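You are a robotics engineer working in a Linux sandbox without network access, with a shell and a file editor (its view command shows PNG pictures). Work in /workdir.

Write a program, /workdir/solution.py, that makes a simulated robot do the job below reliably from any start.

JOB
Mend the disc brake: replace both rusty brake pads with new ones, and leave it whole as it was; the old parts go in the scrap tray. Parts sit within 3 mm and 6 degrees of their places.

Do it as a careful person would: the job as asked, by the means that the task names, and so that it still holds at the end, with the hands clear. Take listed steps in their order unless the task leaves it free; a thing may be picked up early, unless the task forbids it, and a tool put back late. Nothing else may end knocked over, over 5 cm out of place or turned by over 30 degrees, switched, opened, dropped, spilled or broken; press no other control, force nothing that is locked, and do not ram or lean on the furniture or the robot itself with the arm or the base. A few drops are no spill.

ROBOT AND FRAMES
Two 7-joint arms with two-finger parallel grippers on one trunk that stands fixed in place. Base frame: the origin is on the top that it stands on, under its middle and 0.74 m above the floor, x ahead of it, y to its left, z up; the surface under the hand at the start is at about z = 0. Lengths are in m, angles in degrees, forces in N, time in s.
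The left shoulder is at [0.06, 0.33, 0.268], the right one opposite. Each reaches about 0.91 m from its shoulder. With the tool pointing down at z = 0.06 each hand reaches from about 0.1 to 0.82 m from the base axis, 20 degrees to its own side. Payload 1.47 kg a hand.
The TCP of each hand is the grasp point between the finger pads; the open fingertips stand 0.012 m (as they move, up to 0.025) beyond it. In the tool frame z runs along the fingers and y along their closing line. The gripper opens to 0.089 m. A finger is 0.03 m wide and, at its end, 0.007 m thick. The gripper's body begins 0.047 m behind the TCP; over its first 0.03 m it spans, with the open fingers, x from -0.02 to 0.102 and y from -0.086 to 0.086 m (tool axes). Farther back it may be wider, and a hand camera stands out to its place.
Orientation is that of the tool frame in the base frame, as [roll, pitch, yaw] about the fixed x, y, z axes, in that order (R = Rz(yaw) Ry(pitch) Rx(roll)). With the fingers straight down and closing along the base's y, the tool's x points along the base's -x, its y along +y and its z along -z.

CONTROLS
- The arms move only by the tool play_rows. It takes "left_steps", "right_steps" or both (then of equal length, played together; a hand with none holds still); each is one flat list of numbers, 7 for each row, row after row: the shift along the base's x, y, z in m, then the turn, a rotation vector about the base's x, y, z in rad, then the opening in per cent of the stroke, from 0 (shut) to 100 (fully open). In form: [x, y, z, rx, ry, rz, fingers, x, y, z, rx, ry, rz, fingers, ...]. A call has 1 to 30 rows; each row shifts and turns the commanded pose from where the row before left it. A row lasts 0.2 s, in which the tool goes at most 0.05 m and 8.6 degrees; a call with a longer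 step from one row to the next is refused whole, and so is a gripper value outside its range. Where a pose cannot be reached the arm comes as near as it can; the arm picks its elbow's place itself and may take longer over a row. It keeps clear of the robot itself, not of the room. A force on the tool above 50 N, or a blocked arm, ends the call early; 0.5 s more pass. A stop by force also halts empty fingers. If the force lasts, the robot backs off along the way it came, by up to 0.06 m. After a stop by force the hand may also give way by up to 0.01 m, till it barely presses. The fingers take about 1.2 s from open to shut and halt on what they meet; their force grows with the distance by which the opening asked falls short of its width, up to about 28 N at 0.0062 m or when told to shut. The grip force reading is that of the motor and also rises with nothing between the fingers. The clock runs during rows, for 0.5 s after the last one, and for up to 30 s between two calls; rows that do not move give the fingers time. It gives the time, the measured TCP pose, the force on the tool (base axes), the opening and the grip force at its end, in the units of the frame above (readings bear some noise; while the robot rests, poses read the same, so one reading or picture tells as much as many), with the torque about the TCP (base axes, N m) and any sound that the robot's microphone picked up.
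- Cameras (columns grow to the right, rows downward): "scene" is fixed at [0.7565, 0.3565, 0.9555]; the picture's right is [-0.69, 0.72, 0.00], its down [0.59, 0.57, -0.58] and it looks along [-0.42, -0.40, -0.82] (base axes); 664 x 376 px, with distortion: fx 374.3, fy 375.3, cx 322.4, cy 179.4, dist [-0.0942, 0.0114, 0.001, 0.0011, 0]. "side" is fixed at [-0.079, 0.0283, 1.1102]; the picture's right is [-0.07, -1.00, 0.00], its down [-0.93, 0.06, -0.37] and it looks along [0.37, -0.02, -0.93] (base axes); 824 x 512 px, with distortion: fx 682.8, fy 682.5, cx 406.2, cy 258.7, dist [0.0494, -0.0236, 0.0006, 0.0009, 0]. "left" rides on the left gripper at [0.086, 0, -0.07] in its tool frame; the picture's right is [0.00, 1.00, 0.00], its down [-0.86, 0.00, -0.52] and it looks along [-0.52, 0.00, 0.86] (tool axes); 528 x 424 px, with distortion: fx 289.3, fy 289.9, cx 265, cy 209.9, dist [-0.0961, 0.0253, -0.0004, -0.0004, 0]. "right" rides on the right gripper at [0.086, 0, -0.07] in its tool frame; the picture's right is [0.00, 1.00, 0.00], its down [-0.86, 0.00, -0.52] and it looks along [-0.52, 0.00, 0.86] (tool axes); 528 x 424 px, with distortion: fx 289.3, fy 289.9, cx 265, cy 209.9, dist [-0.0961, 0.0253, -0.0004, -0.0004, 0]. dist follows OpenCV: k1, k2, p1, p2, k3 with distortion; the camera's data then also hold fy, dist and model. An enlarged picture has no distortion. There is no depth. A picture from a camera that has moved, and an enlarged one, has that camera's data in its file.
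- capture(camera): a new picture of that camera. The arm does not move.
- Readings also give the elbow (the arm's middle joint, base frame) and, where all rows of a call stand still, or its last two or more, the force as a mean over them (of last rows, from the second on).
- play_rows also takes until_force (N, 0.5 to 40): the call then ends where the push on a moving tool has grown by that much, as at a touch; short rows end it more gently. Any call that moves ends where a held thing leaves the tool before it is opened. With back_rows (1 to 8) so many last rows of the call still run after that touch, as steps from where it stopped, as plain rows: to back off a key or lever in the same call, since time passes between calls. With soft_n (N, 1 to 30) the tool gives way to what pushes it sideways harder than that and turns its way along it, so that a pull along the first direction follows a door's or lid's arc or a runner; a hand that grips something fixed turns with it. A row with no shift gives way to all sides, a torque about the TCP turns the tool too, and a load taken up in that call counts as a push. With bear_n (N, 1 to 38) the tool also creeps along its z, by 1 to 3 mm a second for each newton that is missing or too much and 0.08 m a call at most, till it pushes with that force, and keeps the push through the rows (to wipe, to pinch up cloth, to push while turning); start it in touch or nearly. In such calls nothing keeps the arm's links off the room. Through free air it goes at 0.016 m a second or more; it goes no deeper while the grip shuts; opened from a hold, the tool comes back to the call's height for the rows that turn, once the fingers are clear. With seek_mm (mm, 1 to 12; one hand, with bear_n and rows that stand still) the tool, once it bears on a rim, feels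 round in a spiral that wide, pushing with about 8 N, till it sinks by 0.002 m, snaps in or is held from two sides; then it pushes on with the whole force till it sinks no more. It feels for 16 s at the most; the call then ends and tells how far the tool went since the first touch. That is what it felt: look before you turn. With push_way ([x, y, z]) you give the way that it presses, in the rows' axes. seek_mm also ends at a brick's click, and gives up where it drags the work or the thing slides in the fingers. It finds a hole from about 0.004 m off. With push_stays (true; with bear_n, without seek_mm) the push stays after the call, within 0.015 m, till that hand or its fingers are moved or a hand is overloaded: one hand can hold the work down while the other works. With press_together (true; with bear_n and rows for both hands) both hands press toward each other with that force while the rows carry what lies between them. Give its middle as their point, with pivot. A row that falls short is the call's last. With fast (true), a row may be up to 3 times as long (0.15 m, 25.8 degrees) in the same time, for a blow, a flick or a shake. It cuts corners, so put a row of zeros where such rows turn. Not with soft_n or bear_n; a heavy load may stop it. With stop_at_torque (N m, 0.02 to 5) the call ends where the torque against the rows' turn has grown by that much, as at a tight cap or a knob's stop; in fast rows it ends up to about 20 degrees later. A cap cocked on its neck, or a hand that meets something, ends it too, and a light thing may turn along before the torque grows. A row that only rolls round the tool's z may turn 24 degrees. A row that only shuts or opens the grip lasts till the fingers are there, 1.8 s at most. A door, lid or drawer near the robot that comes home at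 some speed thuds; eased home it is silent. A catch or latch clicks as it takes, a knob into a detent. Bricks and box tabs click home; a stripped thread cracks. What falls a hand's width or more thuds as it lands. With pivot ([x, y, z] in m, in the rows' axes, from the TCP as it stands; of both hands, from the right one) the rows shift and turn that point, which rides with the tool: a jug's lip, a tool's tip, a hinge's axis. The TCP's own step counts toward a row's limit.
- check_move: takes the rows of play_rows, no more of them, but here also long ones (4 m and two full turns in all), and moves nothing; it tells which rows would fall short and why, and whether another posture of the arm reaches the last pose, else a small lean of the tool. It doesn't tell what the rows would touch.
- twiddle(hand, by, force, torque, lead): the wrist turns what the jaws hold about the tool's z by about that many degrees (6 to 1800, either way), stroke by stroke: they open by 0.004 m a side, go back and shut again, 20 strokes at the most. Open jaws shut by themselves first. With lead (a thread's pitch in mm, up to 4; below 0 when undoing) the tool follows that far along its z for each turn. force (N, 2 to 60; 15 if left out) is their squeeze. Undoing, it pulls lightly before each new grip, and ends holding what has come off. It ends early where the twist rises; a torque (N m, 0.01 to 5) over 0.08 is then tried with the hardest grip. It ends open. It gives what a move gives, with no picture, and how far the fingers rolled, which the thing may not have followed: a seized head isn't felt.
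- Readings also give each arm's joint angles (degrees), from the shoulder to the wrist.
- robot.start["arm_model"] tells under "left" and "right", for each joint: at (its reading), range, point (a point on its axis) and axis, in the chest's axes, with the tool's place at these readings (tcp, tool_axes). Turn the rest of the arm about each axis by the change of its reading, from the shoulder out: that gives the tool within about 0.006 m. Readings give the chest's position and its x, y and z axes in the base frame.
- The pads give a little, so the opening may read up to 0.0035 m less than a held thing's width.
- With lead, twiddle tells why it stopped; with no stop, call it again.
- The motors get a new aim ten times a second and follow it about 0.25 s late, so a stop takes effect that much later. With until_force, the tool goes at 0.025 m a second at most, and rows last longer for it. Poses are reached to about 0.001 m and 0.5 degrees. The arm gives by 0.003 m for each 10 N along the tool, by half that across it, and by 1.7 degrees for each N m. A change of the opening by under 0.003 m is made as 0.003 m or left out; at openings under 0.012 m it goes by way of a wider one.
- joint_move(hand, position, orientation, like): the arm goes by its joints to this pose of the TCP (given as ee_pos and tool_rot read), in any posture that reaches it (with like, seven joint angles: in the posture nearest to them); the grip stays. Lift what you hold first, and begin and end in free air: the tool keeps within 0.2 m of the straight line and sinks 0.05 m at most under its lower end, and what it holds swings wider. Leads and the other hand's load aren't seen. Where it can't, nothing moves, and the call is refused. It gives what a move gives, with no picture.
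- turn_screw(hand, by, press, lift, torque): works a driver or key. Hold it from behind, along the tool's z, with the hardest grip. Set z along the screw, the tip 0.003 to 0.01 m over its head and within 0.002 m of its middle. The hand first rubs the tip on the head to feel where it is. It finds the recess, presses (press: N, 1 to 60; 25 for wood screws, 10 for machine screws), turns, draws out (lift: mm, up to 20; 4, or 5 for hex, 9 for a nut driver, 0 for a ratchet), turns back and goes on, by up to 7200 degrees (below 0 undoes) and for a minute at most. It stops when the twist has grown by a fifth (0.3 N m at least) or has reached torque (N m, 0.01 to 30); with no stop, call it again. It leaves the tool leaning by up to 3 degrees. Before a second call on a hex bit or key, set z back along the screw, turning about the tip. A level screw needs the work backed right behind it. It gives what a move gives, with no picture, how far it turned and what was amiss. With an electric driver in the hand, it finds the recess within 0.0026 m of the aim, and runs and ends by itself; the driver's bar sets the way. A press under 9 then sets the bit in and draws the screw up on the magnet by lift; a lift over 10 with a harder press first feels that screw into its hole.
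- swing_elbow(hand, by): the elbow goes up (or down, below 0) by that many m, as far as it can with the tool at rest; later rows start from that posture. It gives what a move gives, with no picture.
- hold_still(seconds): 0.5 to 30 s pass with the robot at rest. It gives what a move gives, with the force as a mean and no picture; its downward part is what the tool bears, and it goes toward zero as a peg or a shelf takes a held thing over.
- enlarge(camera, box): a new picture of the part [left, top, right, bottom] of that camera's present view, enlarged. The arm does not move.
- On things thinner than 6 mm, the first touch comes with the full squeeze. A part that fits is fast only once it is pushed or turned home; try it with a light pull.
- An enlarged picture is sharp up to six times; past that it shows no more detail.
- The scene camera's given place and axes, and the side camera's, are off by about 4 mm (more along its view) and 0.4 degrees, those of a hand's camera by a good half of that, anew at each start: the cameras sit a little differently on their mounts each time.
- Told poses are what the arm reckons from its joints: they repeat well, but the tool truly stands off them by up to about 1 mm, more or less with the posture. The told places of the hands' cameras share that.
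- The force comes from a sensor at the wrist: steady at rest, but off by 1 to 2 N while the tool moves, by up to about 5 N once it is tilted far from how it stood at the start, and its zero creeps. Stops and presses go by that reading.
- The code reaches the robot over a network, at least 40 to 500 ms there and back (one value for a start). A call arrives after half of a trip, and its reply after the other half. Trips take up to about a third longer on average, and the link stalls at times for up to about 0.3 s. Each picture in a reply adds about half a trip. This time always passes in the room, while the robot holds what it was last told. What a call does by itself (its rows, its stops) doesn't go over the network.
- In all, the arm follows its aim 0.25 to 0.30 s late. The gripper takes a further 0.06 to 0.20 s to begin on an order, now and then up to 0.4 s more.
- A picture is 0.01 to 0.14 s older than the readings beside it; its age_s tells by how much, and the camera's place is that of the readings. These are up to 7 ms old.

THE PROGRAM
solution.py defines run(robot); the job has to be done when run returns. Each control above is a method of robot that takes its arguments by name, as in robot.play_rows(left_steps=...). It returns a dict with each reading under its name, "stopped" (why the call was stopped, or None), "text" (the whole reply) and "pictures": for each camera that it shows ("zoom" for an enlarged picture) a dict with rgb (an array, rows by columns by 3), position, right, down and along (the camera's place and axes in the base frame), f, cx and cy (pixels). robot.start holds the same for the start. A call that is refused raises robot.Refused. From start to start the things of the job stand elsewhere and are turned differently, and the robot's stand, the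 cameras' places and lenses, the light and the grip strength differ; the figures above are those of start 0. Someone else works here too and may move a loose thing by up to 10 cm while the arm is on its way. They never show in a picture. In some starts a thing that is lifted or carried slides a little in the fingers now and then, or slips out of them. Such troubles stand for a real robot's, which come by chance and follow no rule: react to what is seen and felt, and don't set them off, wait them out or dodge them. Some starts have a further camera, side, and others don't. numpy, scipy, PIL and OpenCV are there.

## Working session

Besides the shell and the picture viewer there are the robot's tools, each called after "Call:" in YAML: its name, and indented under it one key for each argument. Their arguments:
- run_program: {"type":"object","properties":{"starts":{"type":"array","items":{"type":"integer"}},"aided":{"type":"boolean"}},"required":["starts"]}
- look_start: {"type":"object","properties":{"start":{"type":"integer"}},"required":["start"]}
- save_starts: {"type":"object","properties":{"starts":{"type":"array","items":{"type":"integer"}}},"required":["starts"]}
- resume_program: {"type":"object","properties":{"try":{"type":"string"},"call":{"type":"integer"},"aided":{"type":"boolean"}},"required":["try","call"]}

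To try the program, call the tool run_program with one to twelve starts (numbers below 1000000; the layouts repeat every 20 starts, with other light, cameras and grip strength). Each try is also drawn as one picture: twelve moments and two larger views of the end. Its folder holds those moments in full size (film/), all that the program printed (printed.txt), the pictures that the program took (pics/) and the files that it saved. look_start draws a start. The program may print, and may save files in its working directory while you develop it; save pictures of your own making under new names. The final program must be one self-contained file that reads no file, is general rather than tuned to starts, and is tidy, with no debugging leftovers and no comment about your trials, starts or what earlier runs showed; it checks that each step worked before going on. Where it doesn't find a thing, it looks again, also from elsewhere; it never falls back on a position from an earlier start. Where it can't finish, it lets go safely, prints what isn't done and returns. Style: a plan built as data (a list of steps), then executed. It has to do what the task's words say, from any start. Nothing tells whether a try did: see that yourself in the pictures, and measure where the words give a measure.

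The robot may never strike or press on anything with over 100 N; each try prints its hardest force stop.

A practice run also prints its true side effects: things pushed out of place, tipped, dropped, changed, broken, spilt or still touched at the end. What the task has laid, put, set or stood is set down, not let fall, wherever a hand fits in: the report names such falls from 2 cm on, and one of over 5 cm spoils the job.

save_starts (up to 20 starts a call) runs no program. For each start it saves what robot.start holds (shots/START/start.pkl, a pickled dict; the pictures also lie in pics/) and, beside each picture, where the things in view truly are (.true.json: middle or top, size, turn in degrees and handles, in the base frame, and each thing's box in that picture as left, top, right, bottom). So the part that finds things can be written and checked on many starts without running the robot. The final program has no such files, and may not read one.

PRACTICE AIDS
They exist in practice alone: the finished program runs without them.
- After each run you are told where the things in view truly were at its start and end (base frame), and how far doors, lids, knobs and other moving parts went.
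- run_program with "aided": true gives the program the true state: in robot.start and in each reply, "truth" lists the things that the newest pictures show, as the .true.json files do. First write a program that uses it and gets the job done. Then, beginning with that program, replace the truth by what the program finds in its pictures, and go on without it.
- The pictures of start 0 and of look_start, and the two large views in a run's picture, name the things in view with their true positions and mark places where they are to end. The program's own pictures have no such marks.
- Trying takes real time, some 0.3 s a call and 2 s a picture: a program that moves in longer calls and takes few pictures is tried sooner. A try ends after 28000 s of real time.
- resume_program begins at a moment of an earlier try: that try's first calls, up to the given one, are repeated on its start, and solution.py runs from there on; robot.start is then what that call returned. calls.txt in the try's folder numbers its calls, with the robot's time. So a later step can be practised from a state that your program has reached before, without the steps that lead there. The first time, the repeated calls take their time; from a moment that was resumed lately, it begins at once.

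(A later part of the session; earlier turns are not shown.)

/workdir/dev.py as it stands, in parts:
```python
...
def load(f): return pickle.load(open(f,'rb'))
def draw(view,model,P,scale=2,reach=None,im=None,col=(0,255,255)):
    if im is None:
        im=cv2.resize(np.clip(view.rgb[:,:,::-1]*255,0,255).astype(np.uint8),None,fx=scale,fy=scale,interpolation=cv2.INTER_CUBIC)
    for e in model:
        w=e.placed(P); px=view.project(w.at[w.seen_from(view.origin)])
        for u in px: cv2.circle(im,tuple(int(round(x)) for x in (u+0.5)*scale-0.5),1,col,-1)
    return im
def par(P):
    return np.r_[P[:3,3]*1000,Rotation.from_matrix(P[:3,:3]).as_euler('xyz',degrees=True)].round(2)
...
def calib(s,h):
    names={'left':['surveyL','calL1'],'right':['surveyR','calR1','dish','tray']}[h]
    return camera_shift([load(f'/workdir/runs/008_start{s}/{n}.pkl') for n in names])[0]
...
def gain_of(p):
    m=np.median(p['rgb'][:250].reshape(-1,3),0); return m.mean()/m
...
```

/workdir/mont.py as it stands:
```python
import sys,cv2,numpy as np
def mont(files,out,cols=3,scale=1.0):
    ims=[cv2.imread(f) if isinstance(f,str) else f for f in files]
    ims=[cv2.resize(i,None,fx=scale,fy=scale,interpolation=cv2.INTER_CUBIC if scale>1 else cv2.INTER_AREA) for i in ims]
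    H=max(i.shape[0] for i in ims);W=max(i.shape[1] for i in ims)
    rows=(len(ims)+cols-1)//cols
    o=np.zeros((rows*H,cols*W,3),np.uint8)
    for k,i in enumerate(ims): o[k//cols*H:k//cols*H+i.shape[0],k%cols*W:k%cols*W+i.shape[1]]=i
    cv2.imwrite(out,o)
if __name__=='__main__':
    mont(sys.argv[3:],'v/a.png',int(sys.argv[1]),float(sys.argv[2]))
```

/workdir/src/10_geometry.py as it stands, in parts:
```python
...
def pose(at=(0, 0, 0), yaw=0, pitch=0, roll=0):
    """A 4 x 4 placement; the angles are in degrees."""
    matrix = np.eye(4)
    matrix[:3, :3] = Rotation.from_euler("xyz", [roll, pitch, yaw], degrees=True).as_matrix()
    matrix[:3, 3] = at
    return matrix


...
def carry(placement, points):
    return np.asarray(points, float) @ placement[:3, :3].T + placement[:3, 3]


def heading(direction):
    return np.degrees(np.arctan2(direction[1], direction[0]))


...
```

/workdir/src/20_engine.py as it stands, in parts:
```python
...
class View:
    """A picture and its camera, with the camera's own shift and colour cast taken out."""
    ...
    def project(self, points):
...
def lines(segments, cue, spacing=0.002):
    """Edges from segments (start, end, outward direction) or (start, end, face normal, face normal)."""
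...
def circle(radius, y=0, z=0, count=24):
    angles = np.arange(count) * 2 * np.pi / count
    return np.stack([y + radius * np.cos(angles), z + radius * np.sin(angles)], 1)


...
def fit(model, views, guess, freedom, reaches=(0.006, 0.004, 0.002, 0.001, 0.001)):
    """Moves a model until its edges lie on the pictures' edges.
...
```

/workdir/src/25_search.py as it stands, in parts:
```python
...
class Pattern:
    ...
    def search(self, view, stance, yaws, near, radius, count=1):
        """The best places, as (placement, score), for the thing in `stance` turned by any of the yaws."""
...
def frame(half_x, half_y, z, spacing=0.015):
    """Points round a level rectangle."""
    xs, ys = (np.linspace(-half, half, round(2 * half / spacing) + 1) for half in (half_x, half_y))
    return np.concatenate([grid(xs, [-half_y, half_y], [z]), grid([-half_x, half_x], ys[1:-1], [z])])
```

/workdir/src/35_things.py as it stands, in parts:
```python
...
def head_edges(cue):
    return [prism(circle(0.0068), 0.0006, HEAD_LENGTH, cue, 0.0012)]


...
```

```bash
cd /workdir && python3 mont.py 3 1 runs/003_start0/grip1.png runs/003_start0/out1.png runs/003_start0/dish1.png runs/003_start0/sidepin.png runs/003_start0/holes.png runs/003_start0/top.png; cp v/a.png v/a1.png; python3 mont.py 3 1 runs/006_start0/rack0.png runs/006_start0/hover0.png runs/006_start0/done0.png runs/006_start0/hover1.png runs/007_start0/hov0.png runs/007_start0/done1.png; cat runs/003_start0/solution.py | sed -n '/^def run/,$p'; cat runs/004_start0/solution.py | sed -n '/^def run/,$p';  cat runs/006_start0/solution.py | sed -n '/^def run/,$p';  cat runs/007_start0/solution.py | sed -n '/^def run/,$p'
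```

```text
def run(robot):
    b = Bot(robot)
    B = np.array([0.39, -0.075, 0.0])
    h='right'
    b.move('left',[0.30,0.2,0.30],Rz(-90)@DOWN)
    for sy,dy in((-1,-0.02),(1,0.03)):
        G=B+[-0.058,sy*0.028,0.168]
        b.move(h,G+[-0.01,0,0.07],DOWN,g=35)
        b.move(h,G+[-0.01,0,0.0],step=0.02); b.move(h,G); b.show(h,'at')
        b.move(h,g=0); b.show(h,'grip')
        b.zoom(h,f'grip{sy}',G+[0,0,-0.018],3)
        for k in range(4):
            b.move(h,G+[-0.004*(k+1),0,0],step=0.002); b.show(h,'pull')
        b.move(h,G+[-0.05,0,0],step=0.005); b.show(h,'pull')
        b.move(h,G+[-0.095,0,0],step=0.005); b.show(h,'pull')
        b.zoom(h,f'out{sy}',G+[-0.04,0,-0.018],2)
        if sy==-1:
            b.move('left',B+[-0.085,0.09,0.17],Rz(-90)@Ry(-20)@DOWN)
            b.zoom('left','sidepin',G+[-0.04,0,-0.018],2.5); tr(b,'pin')
            b.move('left',[0.30,0.2,0.30],Rz(-90)@DOWN)
        D=np.array([0.27,-0.34,0])
        R=Rz(-90)@DOWN
        P=D+[dy,0.035,0]
        b.move(h,G+[-0.095,0,0.05])
        b.move(h,P+[0,0,0.2],R); b.move(h,P+[0,0,0.04],R)
        b.move(h,P+[0,0,0.02],R,until_force=3,step=0.002); b.show(h,'down')
        b.move(h,g=28); b.show(h,'open')
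        b.move(h,P+[0,0,0.06],R,step=0.01)
        b.move(h,P+[0,-0.06,0.10],R)
        b.zoom(h,f'dish{sy}',D,2); b.move(h); tr(b,'pin')
        b.move(h,P+[0,0,0.2],R)
    b.move(h,B+[-0.09,0,0.22],DOWN,g=100)
    b.move(h,B+[-0.09,0,0.15],Ry(-25)@DOWN)
    b.zoom(h,'holes',B+[-0.04,0,0.15],3)
    b.move(h,B+[-0.09,0,0.25],DOWN,g=100)
    b.move(h,B+[0.06,0,0.26],DOWN,g=100)
    b.zoom(h,'top',B+[0,0,0.15],1.5)
def run(robot):
    b = Bot(robot)
    B = np.array([0.39, -0.075, 0.0])
    h='right'
    for i,sx in enumerate((-1,1)):
        R=Ry(-35)@DOWN; z=R[:,2]
        T=B+[sx*0.0225,0,0.197]
        G=T-z*0.014
        b.move(h,G-z*0.03+[0,0,0.05],R,g=50)
        b.move(h,G-z*0.02+[0,0,0.02]);b.move(h,G,step=0.02); b.show(h,'at')
        b.move(h,g=0); b.show(h,'grip')
        b.move(h,G+[0,0,0.01],step=0.003); b.show(h,'lift')
        b.move(h,G+[0,0,0.04],step=0.006); b.show(h,'lift')
        b.move(h,G+[0,0,0.09],step=0.01); b.show(h,'lift')
        b.last=robot.hold_still(seconds=1); b.show(h,'hold')
        b.zoom(h,f'own{i}',T+[0,0,0.05],1.5)
        if i==0:
            P=G+[-0.03,0.0,0.12]
            b.move(h,P,Rz(-90)@R)
            b.move('left',B+[-0.05,0.17,0.29],Rz(-90)@Ry(-25)@DOWN); b.show('left')
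            b.zoom('left','face0',P+[0,0,-0.06],2.2); b.move(h); tr(b,'rusty'); b.show(h)
            b.move(h,P,Rz(-30)@R)
            b.zoom('left','face1',P+[0,0,-0.06],2.2)
            b.move(h,P,R)
            b.zoom('left','face2',P+[0,0,-0.06],2.2)
            b.move('left',[0.30,0.2,0.30],Rz(-90)@DOWN)
        Y=Rz(-95); C=np.array([0.436,-0.372,0.004+0.015*i]); d=Y[:,0]
        foot=C-d*0.07
        def pose(tilt,a):
            Tt=foot+0.101*(d*np.sin(np.radians(tilt))+np.array([0,0,np.cos(np.radians(tilt))]))+[0,0,0.008]
            Rr=Y@Ry(a)@DOWN
            return Tt-Rr[:,2]*0.014,Rr
        p,Rr=pose(60,25)
        b.move(h,[p[0],p[1],0.30],Y@R)
        b.move(h,p+[0,0,0.05],Rr); b.show(h,'over')
        b.zoom(h,f'over{i}',C,1.3); b.move(h);tr(b,'rusty')
        b.move(h,p,step=0.01); b.show(h,'touch')
        for t in (68,75,82):
            p,Rr=pose(t,25); b.move(h,p,Rr,step=0.005); b.show(h,'arc')
        b.move(h,g=45); b.show(h,'open')
        b.move(h,p+[0,0,0.1]); b.zoom(h,f'tray{i}',C,1.3); b.move(h); tr(b,'rusty'); tr(b,'tray')
        b.move(h,p+[0,0,0.25],DOWN)
    b.move(h,B+[0.06,0,0.26],DOWN,g=100)
    b.zoom(h,'top',B+[0,0,0.15],2)
    b.move(h,B+[0.0,0,0.26],DOWN,g=100)
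    b.zoom(h,'top2',B+[0,0,0.15],2.5)
def run(robot):
    b = Bot(robot)
    B = np.array([0.39, -0.075, 0.0])
    b.move('right',[0.3,-0.3,0.33],DOWN)
    h='left'
    b.move(h,[0.33,0.2,0.33],DOWN,g=100)
    n=Rz(-18)[:,0]
    A=-20
    for i,(c,sx,dx) in enumerate((([0.341,0.181,0],1,1),([0.278,0.202,0],-1,-1))):
        # camera on the far side at the rack; the pad turns half round on its way
        T=np.array(c)+n*0.005*sx+[0,0,0.124-0.015]
        R=Rz(162)@Ry(A)@DOWN; z=R[:,2]; G=T-z*0.012
        b.move(h,G+[0,0,0.1],Rz(81)@DOWN)
        b.move(h,G+[0,0,0.1],R)
        b.move(h,G+[0,0,0.06],R)
        b.zoom(h,f'rack{i}',T-[0,0,0.04],1.5)
        b.move(h,g=48)
        b.move(h,G,step=0.02); b.show(h,'at')
        b.move(h,g=0); b.show(h,'grip')
        b.move(h,G+[0,0,0.04],step=0.006); b.show(h,'lift')
        b.move(h,G+[0,0,0.19]); b.show(h,'lift')
        R=Ry(A)@DOWN; z=R[:,2]
        T=B+[-sx*0.0230,0,0.21-0.015]; G=T-z*0.012
        b.move(h,[0.33,0.1,0.31],Rz(81)@Ry(A)@DOWN)
        b.move(h,G+[0,0,0.1],R)
        b.move(h,G+[0,0,0.075],R)
        b.zoom(h,f'hover{i}',T+[0,0,0.0],1.5); b.move(h); tr(b,'new')
        for dz in (0.06,0.05,0.04,0.03,0.02,0.01,0.005):
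            b.move(h,G+[0,0,dz],step=0.005); b.show(h,f'in {dz}')
        b.move(h,G+[0,0,-0.005],step=0.002,until_force=8); b.show(h,'seat')
        b.move(h,g=48); b.show(h,'open')
        b.move(h,G+[0,0,0.08]); b.zoom(h,f'done{i}',T-[0,0,0.03],1.8);b.move(h); tr(b,'new')
        b.move(h,[0.33,0.1,0.31],g=100)
    b.move(h,[0.33,0.2,0.33],DOWN)
def run(robot):
    b = Bot(robot)
    B = np.array([0.39, -0.075, 0.0])
    h='right'
    b.move('left',[0.30,0.25,0.33],DOWN)
    for i,(c,yaw,sy) in enumerate((([0.253,-0.351,0.009],-90,-1),([0.294,-0.351,0.009],-98,1))):
        Q=Rz(yaw)@Ry(3); R=Q@DOWN
        G=np.array(c)+Q@[-0.046,0,0.018]
        b.move(h,G+[0,0,0.2],R,g=30)
        b.move(h,G+[0,0,0.04]); b.move(h,G,step=0.01); b.show(h,'at')
        b.move(h,g=0); b.show(h,'grip')
        b.move(h,G+[0,0,0.2])
        G=B+[-0.058,sy*0.028,0.168]
        b.move(h,G+[-0.10,0,0.04],DOWN)
        b.move(h,G+[-0.088,0,0.0],step=0.01); b.show(h,'hover')
        b.zoom(h,f'hov{i}',G+[-0.03,0,-0.018],2.3); b.move(h); tr(b,'pin')
        offs=((0.003,0),(0.002,0),(-0.002,0),(0,0.003),(0,0.002),(0,-0.002),(0.001,0.001)) if i==0 else ()
        for dy,dz in offs:
            b.move(h,G+[-0.088,dy,dz],DOWN,step=0.01)
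            b.move(h,G+[-0.025,dy,dz],step=0.004,until_force=8); b.show(h,f'try {dy} {dz}')
            b.move(h,G+[-0.088,dy,dz],DOWN,step=0.01)
        b.move(h,G+[-0.088,0,0],DOWN,step=0.01)
        b.move(h,G+[-0.03,0,0],step=0.004,until_force=8); b.show(h,'in')
        for x in(-0.024,-0.020,-0.016,-0.012,-0.008,-0.004,-0.002,0,0.002,0.004):
            b.move(h,G+[x,0,0],DOWN,step=0.002); b.show(h,f'in {x}')
        b.move(h,G,DOWN);b.move(h,g=30); b.show(h,'open')
        b.move(h,G+[-0.02,0,0]); b.move(h,G+[-0.03,0,0.05]); b.zoom(h,f'done{i}',G,2); b.move(h); tr(b,'pin')
        b.move(h,G+[-0.05,0,0.1])
```

View /workdir/v/a1.png

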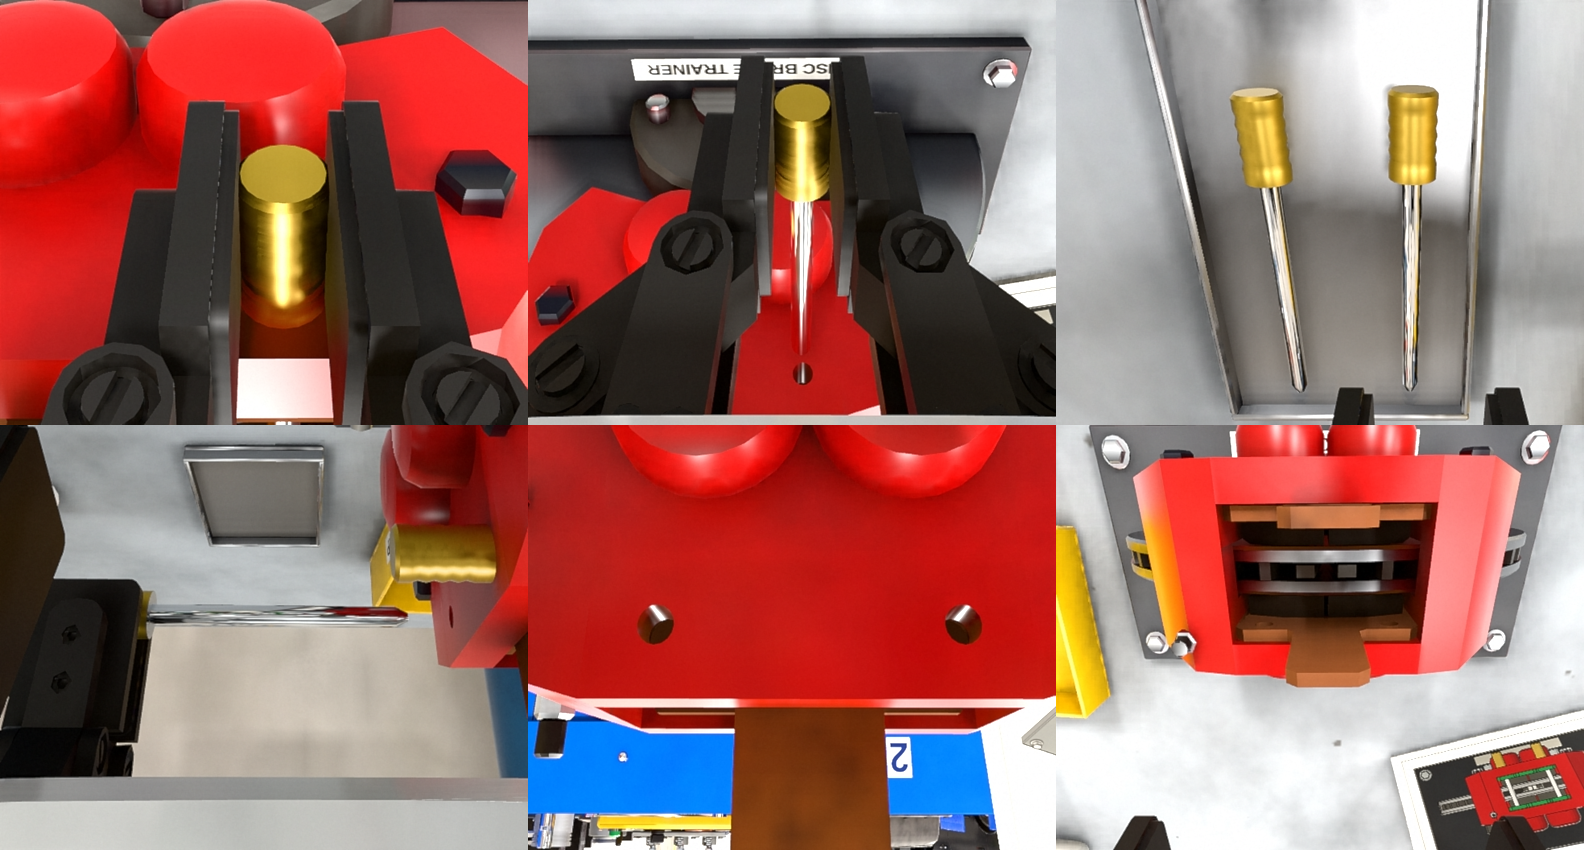

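View /workdir/v/a.png

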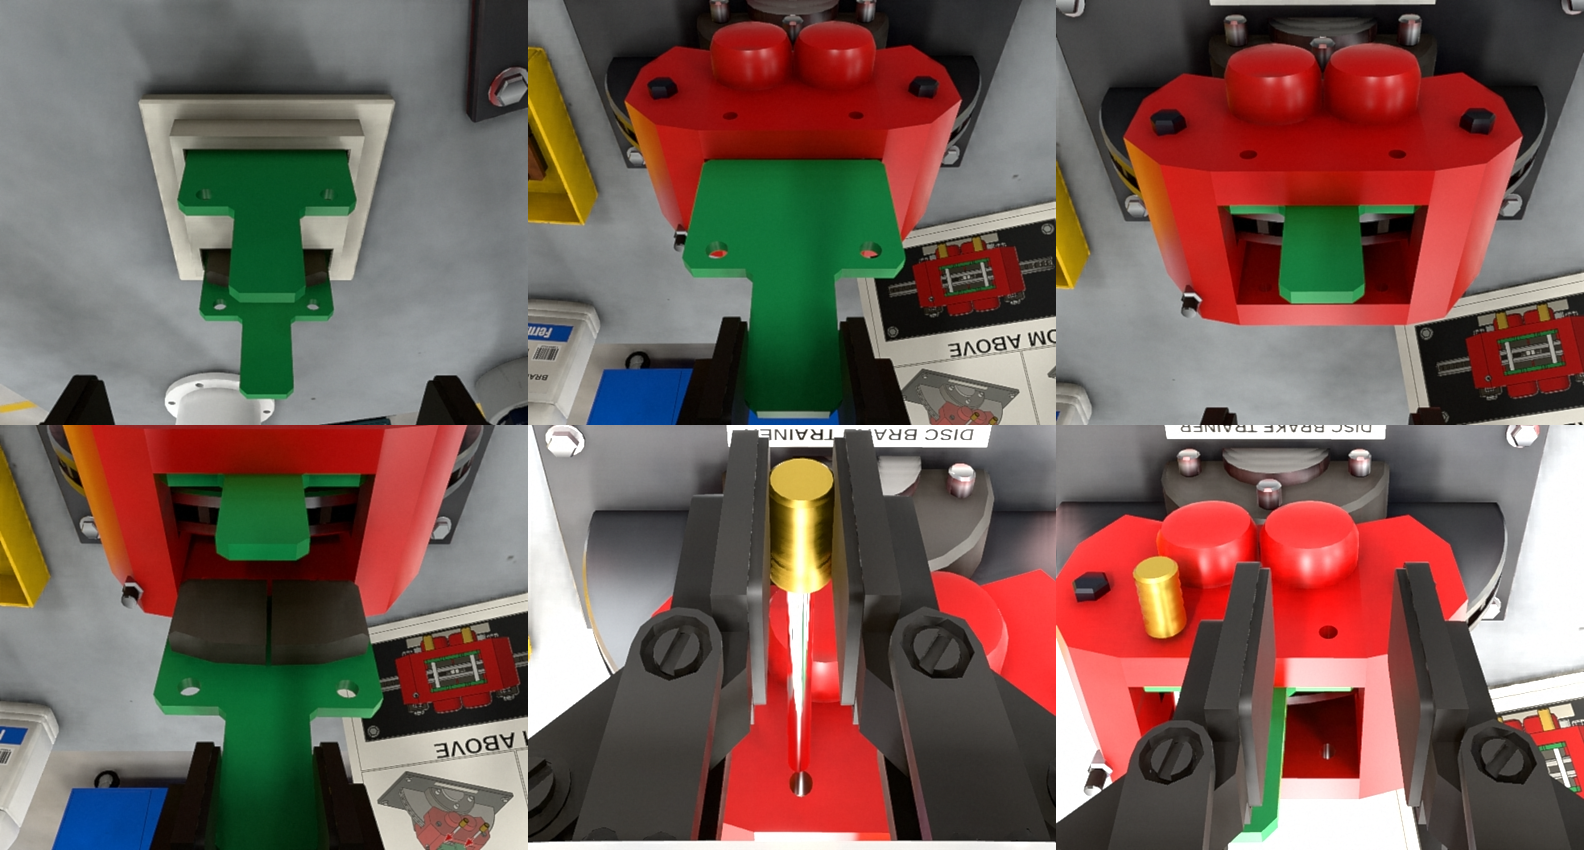

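```bash
cd /workdir && python3 mont.py 3 1 runs/004_start0/own0.png runs/004_start0/over0.png runs/004_start0/tray0.png runs/004_start0/own1.png runs/004_start0/over1.png runs/004_start0/tray1.png; head -20 runs/004_start0/calls.txt | cut -c1-200; ls runs/004_start0/pics | head; cat runs/007_start0/printed.txt | grep -v "^   " | cut -c1-330 | sed -n '3,22p'
```

```text
1 3.2 s play_rows
2 4.8 s play_rows
3 6.2 s play_rows
4 7.0 s play_rows
5 8.4 s play_rows
6 8.5 s enlarge
7 9.8 s play_rows
8 11.0 s play_rows
9 12.2 s play_rows
10 13.4 s play_rows
11 15.4 s play_rows
12 18.0 s play_rows
13 18.1 s enlarge
14 20.0 s play_rows
15 20.1 s enlarge
16 21.9 s play_rows
17 23.0 s play_rows
18 26.0 s play_rows
19 28.2 s play_rows
20 30.3 s play_rows
076_zoom.json
076_zoom.png
080_zoom.json
080_zoom.png
083_zoom.json
083_zoom.png
086_zoom.json
086_zoom.png
091_zoom.json
091_zoom.png
hover right t 244.5 [0.2445, -0.1039, 0.1674] [-180.0, 0.0, -179.9] F [-0.1, 0.2, -0.7] T [-0.03, -0.01, 0.0] w 0.0137 27.7 stop None
try 0.003 0 right t 249.9 [0.2944, -0.1017, 0.1673] [-179.8, -0.2, 179.7] F [1.4, -0.6, -0.5] T [0.0, 0.03, -0.07] w 0.0137 28.7 stop stopped in row 15 (right hand): the force on the tool changed by as much as was asked; the commanded pose now lies on the row's line, as far along as the tool got
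try 0.002 0 right t 255.9 [0.2902, -0.1018, 0.1682] [-179.9, -0.1, 179.6] F [3.7, -3.0, -1.2] T [0.0, -0.04, -0.18] w 0.0137 27.6 stop stopped in row 14 (right hand): the force on the tool changed by as much as was asked; the commanded pose now lies on the row's line, as far along as the tool got
try -0.002 0 right t 262.0 [0.2942, -0.1035, 0.1679] [179.7, 0.3, -179.5] F [2.4, -0.6, -1.5] T [0.04, 0.02, -0.04] w 0.0137 28.3 stop stopped in row 16 (right hand): the force on the tool changed by as much as was asked; the commanded pose now lies on the row's line, as far along as the tool got
try 0 0.003 right t 268.0 [0.2884, -0.1031, 0.17] [-180.0, 0.1, -179.8] F [3.7, 0.7, -5.5] T [0.04, -0.02, 0.04] w 0.0137 27.8 stop stopped in row 13 (right hand): the force on the tool changed by as much as was asked; the commanded pose now lies on the row's line, as far along as the tool got
try 0 0.002 right t 273.8 [0.2897, -0.1035, 0.17] [-180.0, 0.2, -179.8] F [6.9, 1.8, -6.7] T [0.03, 0.04, 0.09] w 0.0137 28.1 stop stopped in row 14 (right hand): the force on the tool changed by as much as was asked; the commanded pose now lies on the row's line, as far along as the tool got
try 0 -0.002 right t 277.9 [0.252, -0.1028, 0.1669] [-179.9, -0.4, -179.9] F [-0.4, 0.1, -0.5] T [0.02, 0.01, 0.0] w 0.0137 27.9 stop stopped in row 5 (right hand): the force on the tool changed by as much as was asked; the commanded pose now lies on the row's line, as far along as the tool got
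try 0.001 0.001 right t 283.2 [0.2942, -0.1017, 0.169] [-180.0, 0.3, 179.5] F [2.7, -0.1, -1.7] T [0.02, 0.05, 0.0] w 0.0137 28.6 stop stopped in row 15 (right hand): the force on the tool changed by as much as was asked; the commanded pose now lies on the row's line, as far along as the tool got
in right t 289.6 [0.2944, -0.1029, 0.1682] [-179.9, -0.3, -179.7] F [2.1, -0.5, -0.9] T [0.0, 0.0, -0.05] w 0.0137 28.3 stop stopped in row 15 (right hand): the force on the tool changed by as much as was asked; the commanded pose now lies on the row's line, as far along as the tool got
in -0.024 right t 291.6 [0.3028, -0.1024, 0.1678] [-179.8, -0.3, -180.0] F [-8.5, -1.1, -0.5] T [-0.03, 0.19, -0.11] w 0.0137 27.8 stop None
in -0.02 right t 292.8 [0.3072, -0.1028, 0.1683] [180.0, -0.4, -179.8] F [-8.5, -0.1, -0.1] T [-0.02, 0.15, -0.03] w 0.0137 28.0 stop None
in -0.016 right t 294.0 [0.3107, -0.1031, 0.1681] [-180.0, -0.3, -179.8] F [-8.7, -0.2, 0.4] T [0.03, 0.11, -0.01] w 0.0137 28.2 stop None
in -0.012 right t 295.2 [0.3144, -0.1028, 0.1681] [-180.0, -0.4, -179.8] F [-8.5, -0.8, 0.2] T [0.0, 0.15, -0.05] w 0.0137 28.4 stop None
in -0.008 right t 296.4 [0.3182, -0.1028, 0.168] [-179.9, -0.4, -179.9] F [-8.5, -0.9, -0.4] T [-0.02, 0.17, -0.07] w 0.0137 28.7 stop None
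in -0.004 right t 297.6 [0.322, -0.1029, 0.1679] [-180.0, -0.4, -179.8] F [-8.7, -1.3, 0.7] T [0.03, 0.16, -0.07] w 0.0137 27.7 stop None
in -0.002 right t 298.6 [0.3231, -0.1027, 0.168] [-180.0, -0.4, -179.8] F [-9.2, -0.6, 0.4] T [-0.03, 0.13, -0.06] w 0.0137 27.9 stop None
in 0 right t 299.6 [0.3253, -0.1028, 0.1679] [-180.0, -0.5, -179.8] F [-8.7, -0.6, 0.2] T [-0.02, 0.19, -0.03] w 0.0137 28.5 stop None
in 0.002 right t 300.6 [0.3278, -0.1027, 0.1682] [-179.9, -0.5, 180.0] F [-8.5, -1.7, 0.5] T [-0.03, 0.2, -0.1] w 0.0137 28.1 stop None
in 0.004 right t 301.6 [0.3294, -0.1029, 0.168] [180.0, -0.5, -179.8] F [-8.6, -0.6, 0.0] T [-0.02, 0.22, -0.05] w 0.0137 28.1 stop None
open right t 303.7 [0.3306, -0.1029, 0.1689] [179.9, 0.3, -179.9] F [0.0, 0.2, -0.4] T [-0.03, -0.01, 0.0] w 0.0264 0.0 stop None
```

View /workdir/v/a.png

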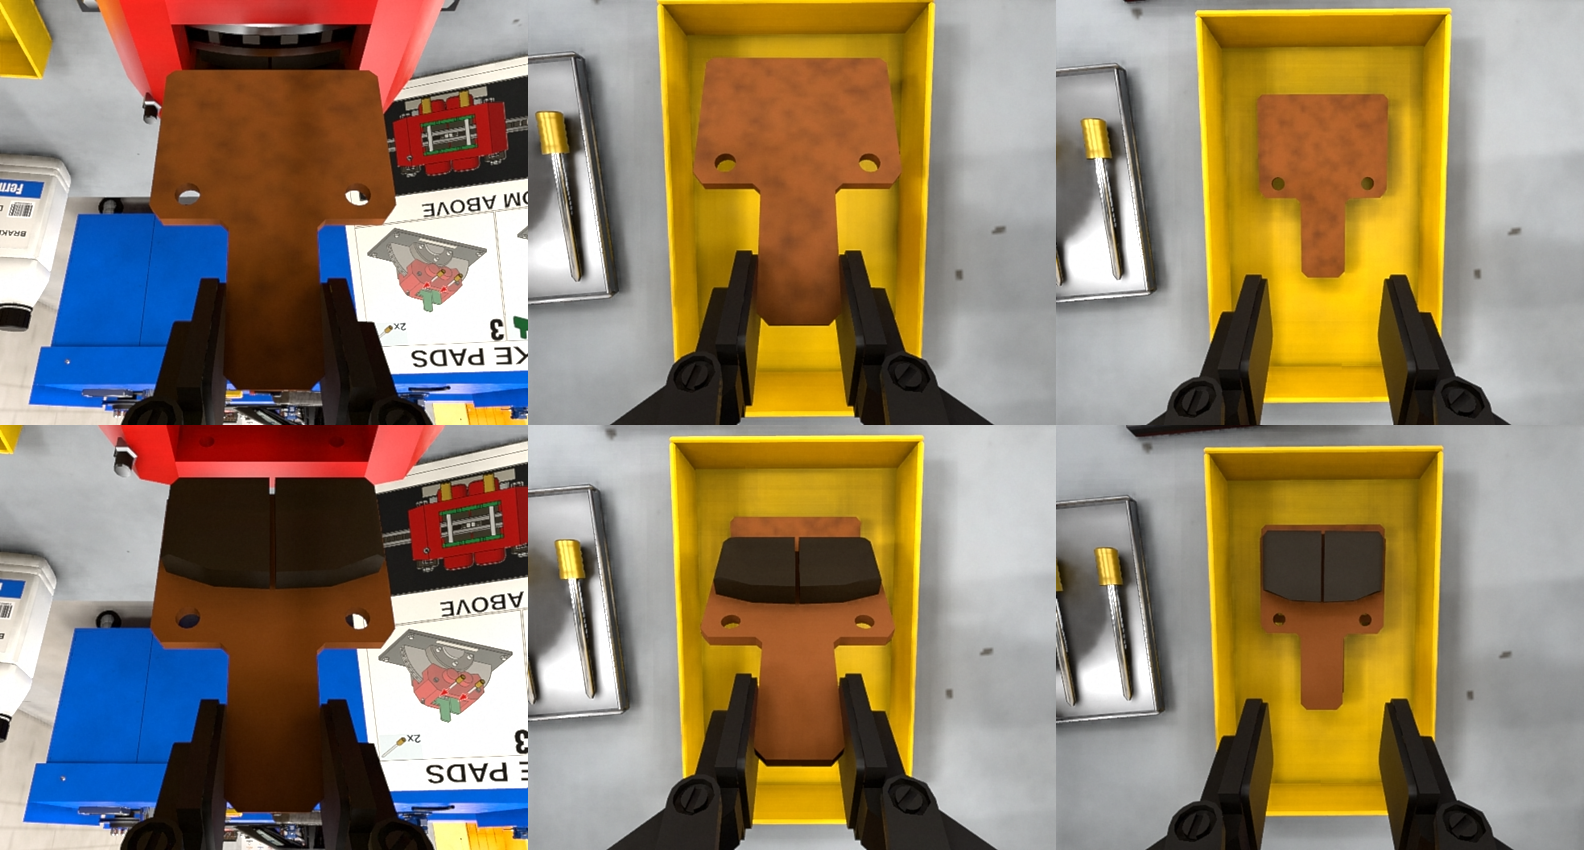

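```bash
cd /workdir && cat > src/30_models.py <<'EOF'
# ---------------------------------------------------------------- the things, in their own frames

DARK = (-0.33, -0.33, -0.33)
GREEN = (-0.7, 1, -0.3)
BRASS = (0, 1, -1)
RUST_ON_YELLOW = (0.6, -1, 0.3)

TOOL_DOWN = pose(roll=180, yaw=180)
CAMERA_ON_TOOL = pose((0.086, 0, -0.07), yaw=90, roll=-31.15)
OPEN_FINGERS = [lines([segment for side in (-1, 1) for segment in (
    ((0.0115, side * 0.04435, 0.0115), (-0.0105, side * 0.04435, 0.0115), (0, -side, 1)),
    ((-0.0142, side * 0.04435, 0.0076), (-0.0142, side * 0.04435, -0.0194), (-1, -side, 0)),
    ((0.0135, side * 0.047, 0.0134), (0.0135, side * 0.051, 0.0134), (0, 0, 1)),
    ((0.0155, side * 0.0517, 0.0106), (0.0155, side * 0.0517, -0.0014), (0, side, 0)),
    ((0.0155, side * 0.0526, -0.0054), (0.0155, side * 0.0526, -0.0214), (0, side, 0)))], DARK, 0.001)]


def tool_at(at, yaw=0, pitch=0):
    """The tool pointing down, then leaned and turned. At yaw 0 its camera is on the -x side."""
    return pose(at, yaw, pitch) @ TOOL_DOWN


def tool_yaw(tool):
    return heading(tool[:3, 1]) - 90


def on_tool(picture):
    """A hand camera's picture, placed in the tool's frame."""
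    right, down, along = CAMERA_ON_TOOL[:3, :3].T
    return View(dict(picture, position=CAMERA_ON_TOOL[:3, 3], right=right, down=down, along=along))


def camera_shift(pictures):
    """How far a hand's camera sits from its told place, in its own axes, judged by the open fingers."""
    fingers, support = fit(OPEN_FINGERS, [on_tool(picture) for picture in pictures], pose(),
                           (0.003, 0.003, 0.003, 0, 0, 0), (0.006, 0.005, 0.003, 0.001, 0.001))
    return -fingers[:3, 3] @ CAMERA_ON_TOOL[:3, :3], support


EOF
cat >> src/20_engine.py <<'EOF'
def best_fit(model, view, guesses, freedom, enough=0.9):
    """The best fit from any of the guesses, which are tried in turn until one is good enough."""
    best = (None, -1.0)
    for guess in guesses:
        best = max(best, fit(model, [view], guess, freedom), key=lambda entry: entry[1])
        if best[1] >= enough:
            break
    return best


EOF
cat > t_h.py <<'EOF'
from dev import *
# in-hand fits on the start-0 pictures
sh={h:calib(0,h) for h in('left','right')}
def tool(p,h):
    s=p['state']; r=s[h+'_tool_rot']; return pose(s[h+'_ee_pos'],r[2],r[1],r[0])
ims=[]
G=tool_at((0.0065,0,0.018))
for f in('003_start0/grip1','003_start0/out1','003_start0/out-1','007_start0/hov0','007_start0/hov1'):
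    p=load(f'runs/{f}.pkl'); v=View(p,sh['right'],gain_of(load('runs/008_start0/surveyR.pkl'))); T=tool(p,'right')
    for cue in((0,1,-1),(0,1,-0.3)):
        m=head_edges(cue)
        P,s=fit(m,[v],T@np.linalg.inv(G),(0.003,0.0003,0.003,0,2,0.3),(0.003,0.002,0.001,0.0005,0.0005))
        print(f,cue,par(P),round(s,2),'tip',carry(P,[0.105,0,0])*1e3,'mid',carry(P,[0.0525,0,0])*1e3,[ (t['centre'],t['tilt']) for t in p['truth'] if t['name']=='retaining pin'])
        if cue[2]==-1:
            im=draw(v,m,P,1); u=v.project(carry(P,[0.105,0,0])); cv2.circle(im,(int(u[0]),int(u[1])),2,(255,0,0),-1); ims.append(im)
v=View(load('runs/003_start0/dish1.pkl'),sh['right'])
import time;t0=time.time()
r=PIN.search(v,pose((0,0,0.0115),pitch=3),range(0,360,5),(0.27,-0.34),0.1,4); print(time.time()-t0)
im=None
for P,s in r:
    m=head_edges((0,1,-1)); Q,su=fit(m,[v],P,(0.003,0.003,0.0003,0,0,2),(0.003,0.002,0.001,0.0005))
    print(par(P),s,par(Q),su,carry(Q,[0.0525,0,0])); im=draw(v,m,Q,1,im=im)
ims.append(im)
mont(ims,'v/a.png',3)
EOF
python3 t_h.py
```

```text
Traceback (most recent call last):
  File "/workdir/t_h.py", line 9, in <module>
    p=load(f'runs/{f}.pkl'); v=View(p,sh['right'],gain_of(load('runs/008_start0/surveyR.pkl'))); T=tool(p,'right')
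                                                                                                   ~~~~^^^^^^^^^^^
  File "/workdir/t_h.py", line 5, in tool
    s=p['state']; r=s[h+'_tool_rot']; return pose(s[h+'_ee_pos'],r[2],r[1],r[0])
                    ~^^^^^^^^^^^^^^^
KeyError: 'right_tool_rot'
```

View /workdir/v/a.png

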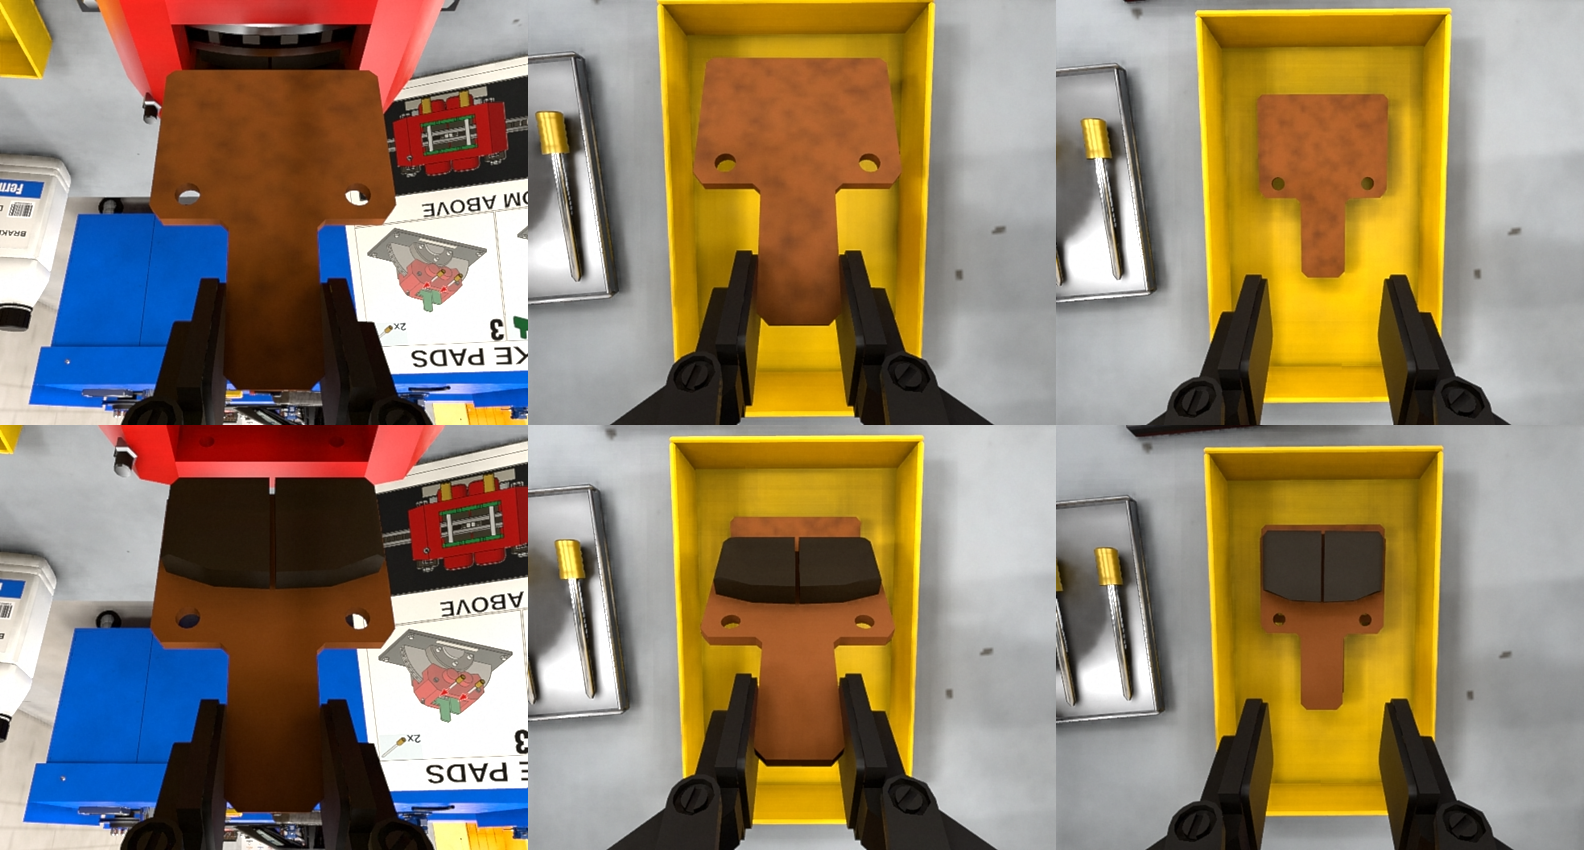

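```bash
cd /workdir && python3 -c "
from dev import *
for f in('003_start0/grip1','008_start0/calR1','008_start0/calR'):
    p=load(f'runs/{f}.pkl'); print({k:v for k,v in p.items() if k not in('rgb','truth')})
"
```

```text
{'position': array([ 0.247 , -0.0472,  0.2371]), 'right': array([0.0048, 1.    , 0.0007]), 'down': array([ 0.8551, -0.0045,  0.5185]), 'along': array([ 0.5185, -0.0019, -0.8551]), 'f': 841.7, 'cx': 266.8, 'cy': 9.7, 'age_s': 0.043, 'state': {'stopped': None, 'text': '2.91 times; it has an f, cx and cy of its own', '2.91 times; it has an f, cx and cy of its own': ''}}
{'position': array([ 0.2751, -0.0749,  0.315 ]), 'right': array([0.0015, 1.    , 0.0011]), 'down': array([ 0.6974, -0.0018,  0.7167]), 'along': array([ 0.7167, -0.0003, -0.6974]), 'f': 289.3, 'cx': 265.0, 'cy': 209.9, 'fy': 289.9, 'dist': array([-0.0961,  0.0253, -0.0004, -0.0004,  0.    ]), 'model': 'radial', 'age_s': 0.029, 'state': {'stopped': None, 'text': 'taken', 'taken': ''}}
{'position': array([ 0.2751, -0.075 ,  0.3151]), 'right': array([0.0011, 1.    , 0.0025]), 'down': array([ 0.6967, -0.0026,  0.7173]), 'along': array([ 0.7173,  0.0009, -0.6967]), 'f': 402.8, 'cx': 265.1, 'cy': 317.3, 'age_s': 0.023, 'state': {'stopped': None, 'text': '1.39 times; it has an f, cx and cy of its own', '1.39 times; it has an f, cx and cy of its own': ''}}
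```

```bash
cd /workdir && python3 - <<'EOF'
s=open('src/30_models.py').read()
s=s.replace('''def on_tool(picture):
    """A hand camera's picture, placed in the tool's frame."""
    right, down, along = CAMERA_ON_TOOL[:3, :3].T
    return View(dict(picture, position=CAMERA_ON_TOOL[:3, 3], right=right, down=down, along=along))
''','''def on_tool(picture):
    """A hand camera's picture, placed in the tool's frame."""
    right, down, along = CAMERA_ON_TOOL[:3, :3].T
    return dict(picture, position=CAMERA_ON_TOOL[:3, 3], right=right, down=down, along=along)
''').replace("[on_tool(picture) for picture in pictures]","[View(on_tool(picture)) for picture in pictures]")
open('src/30_models.py','w').write(s)
s=open('t_h.py').read()
s=s.replace('''def tool(p,h):
    s=p['state']; r=s[h+'_tool_rot']; return pose(s[h+'_ee_pos'],r[2],r[1],r[0])''','''def tool(p,h):
    C=np.eye(4); C[:3,:3]=Rotation.from_matrix(np.array([p['right'],p['down'],p['along']]).T).as_matrix(); C[:3,3]=p['position']; return C@np.linalg.inv(CAMERA_ON_TOOL)''')
open('t_h.py','w').write(s)
EOF
python3 t_h.py
```

```text
003_start0/grip1 (0, 1, -1) [325.8  -47.73 149.05   0.04  -0.28  -0.42] 0.31 tip [430.7948 -48.5021 149.5619] mid [378.2968 -48.1147 149.3037] [([0.378, -0.047, 0.15], 90), ([0.252, -0.352, 0.01], 87)]
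003_start0/grip1 (0, 1, -0.3) [325.76 -47.69 149.13   0.04  -0.17  -0.4 ] 0.28 tip [430.7558 -48.4174 149.4353] mid [378.2572 -48.0537 149.2827] [([0.378, -0.047, 0.15], 90), ([0.252, -0.352, 0.01], 87)]
003_start0/out1 (0, 1, -1) [230.45 -48.11 149.65   0.02   0.24  -0.48] 0.34 tip [335.4455 -48.9778 149.2011] mid [282.9478 -48.5421 149.4248] [([0.283, -0.047, 0.15], 90), ([0.252, -0.352, 0.01], 87)]
003_start0/out1 (0, 1, -0.3) [230.67 -47.96 149.38   0.02  -0.32  -0.54] 0.52 tip [335.6621 -48.9518 149.9698] mid [283.1653 -48.4551 149.6724] [([0.283, -0.047, 0.15], 90), ([0.252, -0.352, 0.01], 87)]
003_start0/out-1 (0, 1, -1) [ 230.58 -103.35  149.51    0.06    0.38   -0.19] 0.44 tip [ 335.5752 -103.6933  148.8091] mid [ 283.0767 -103.5208  149.1601] [([0.378, -0.047, 0.15], 90), ([0.283, -0.103, 0.15], 90)]
003_start0/out-1 (0, 1, -0.3) [ 229.66 -103.17  150.62    0.06    1.09   -0.14] 0.44 tip [ 334.6412 -103.4319  148.6359] mid [ 282.1508 -103.3026  149.6303] [([0.378, -0.047, 0.15], 90), ([0.283, -0.103, 0.15], 90)]
007_start0/hov0 (0, 1, -1) [ 236.7  -104.54  149.42   -0.04    0.75    0.02] 0.45 tip [ 341.6888 -104.5032  148.04  ] mid [ 289.1933 -104.5218  148.7286] [([0.294, -0.351, 0.01], 87), ([0.29, -0.104, 0.149], 90)]
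007_start0/hov0 (0, 1, -0.3) [ 236.42 -104.45  149.72   -0.04    0.87   -0.02] 0.44 tip [ 341.4098 -104.4845  148.1287] mid [ 288.9158 -104.4668  148.9242] [([0.294, -0.351, 0.01], 87), ([0.29, -0.104, 0.149], 90)]
007_start0/hov1 (0, 1, -1) [235.53 -46.41 145.04   0.09   1.64  -0.11] 0.42 tip [340.4909 -46.6219 142.0427] mid [288.0124 -46.5171 143.5414] [([0.289, -0.046, 0.144], 90), ([0.375, -0.103, 0.15], 91)]
007_start0/hov1 (0, 1, -0.3) [235.34 -46.38 145.2    0.09   1.2   -0.23] 0.5 tip [340.3182 -46.799  143.0061] mid [287.8301 -46.5913 144.1047] [([0.289, -0.046, 0.144], 90), ([0.375, -0.103, 0.15], 91)]
0.2175443172454834
[ 252.25 -298.77   11.5     0.      3.    -90.  ] 0.9091702 [ 253.11 -299.26   11.42   -0.03    3.    -90.6 ] 0.734375 [ 0.2526 -0.3517  0.0087]
[ 294.08 -299.52   11.5     0.      3.    -90.38] 0.9032836 [ 295.37 -298.68   11.4    -0.05    3.    -91.27] 0.75 [ 0.2942 -0.3511  0.0087]
[ 251.67 -306.77   11.5     0.      3.    -89.63] 0.6688743 [ 252.99 -306.15   11.43   -0.02    3.    -89.99] 0.34375 [ 0.253  -0.3586  0.0087]
[ 297.07 -306.78   11.5     0.      3.    -92.75] 0.65876 [ 295.42 -305.66   11.45    0.02    3.    -92.34] 0.34375 [ 0.2933 -0.358   0.0087]
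```

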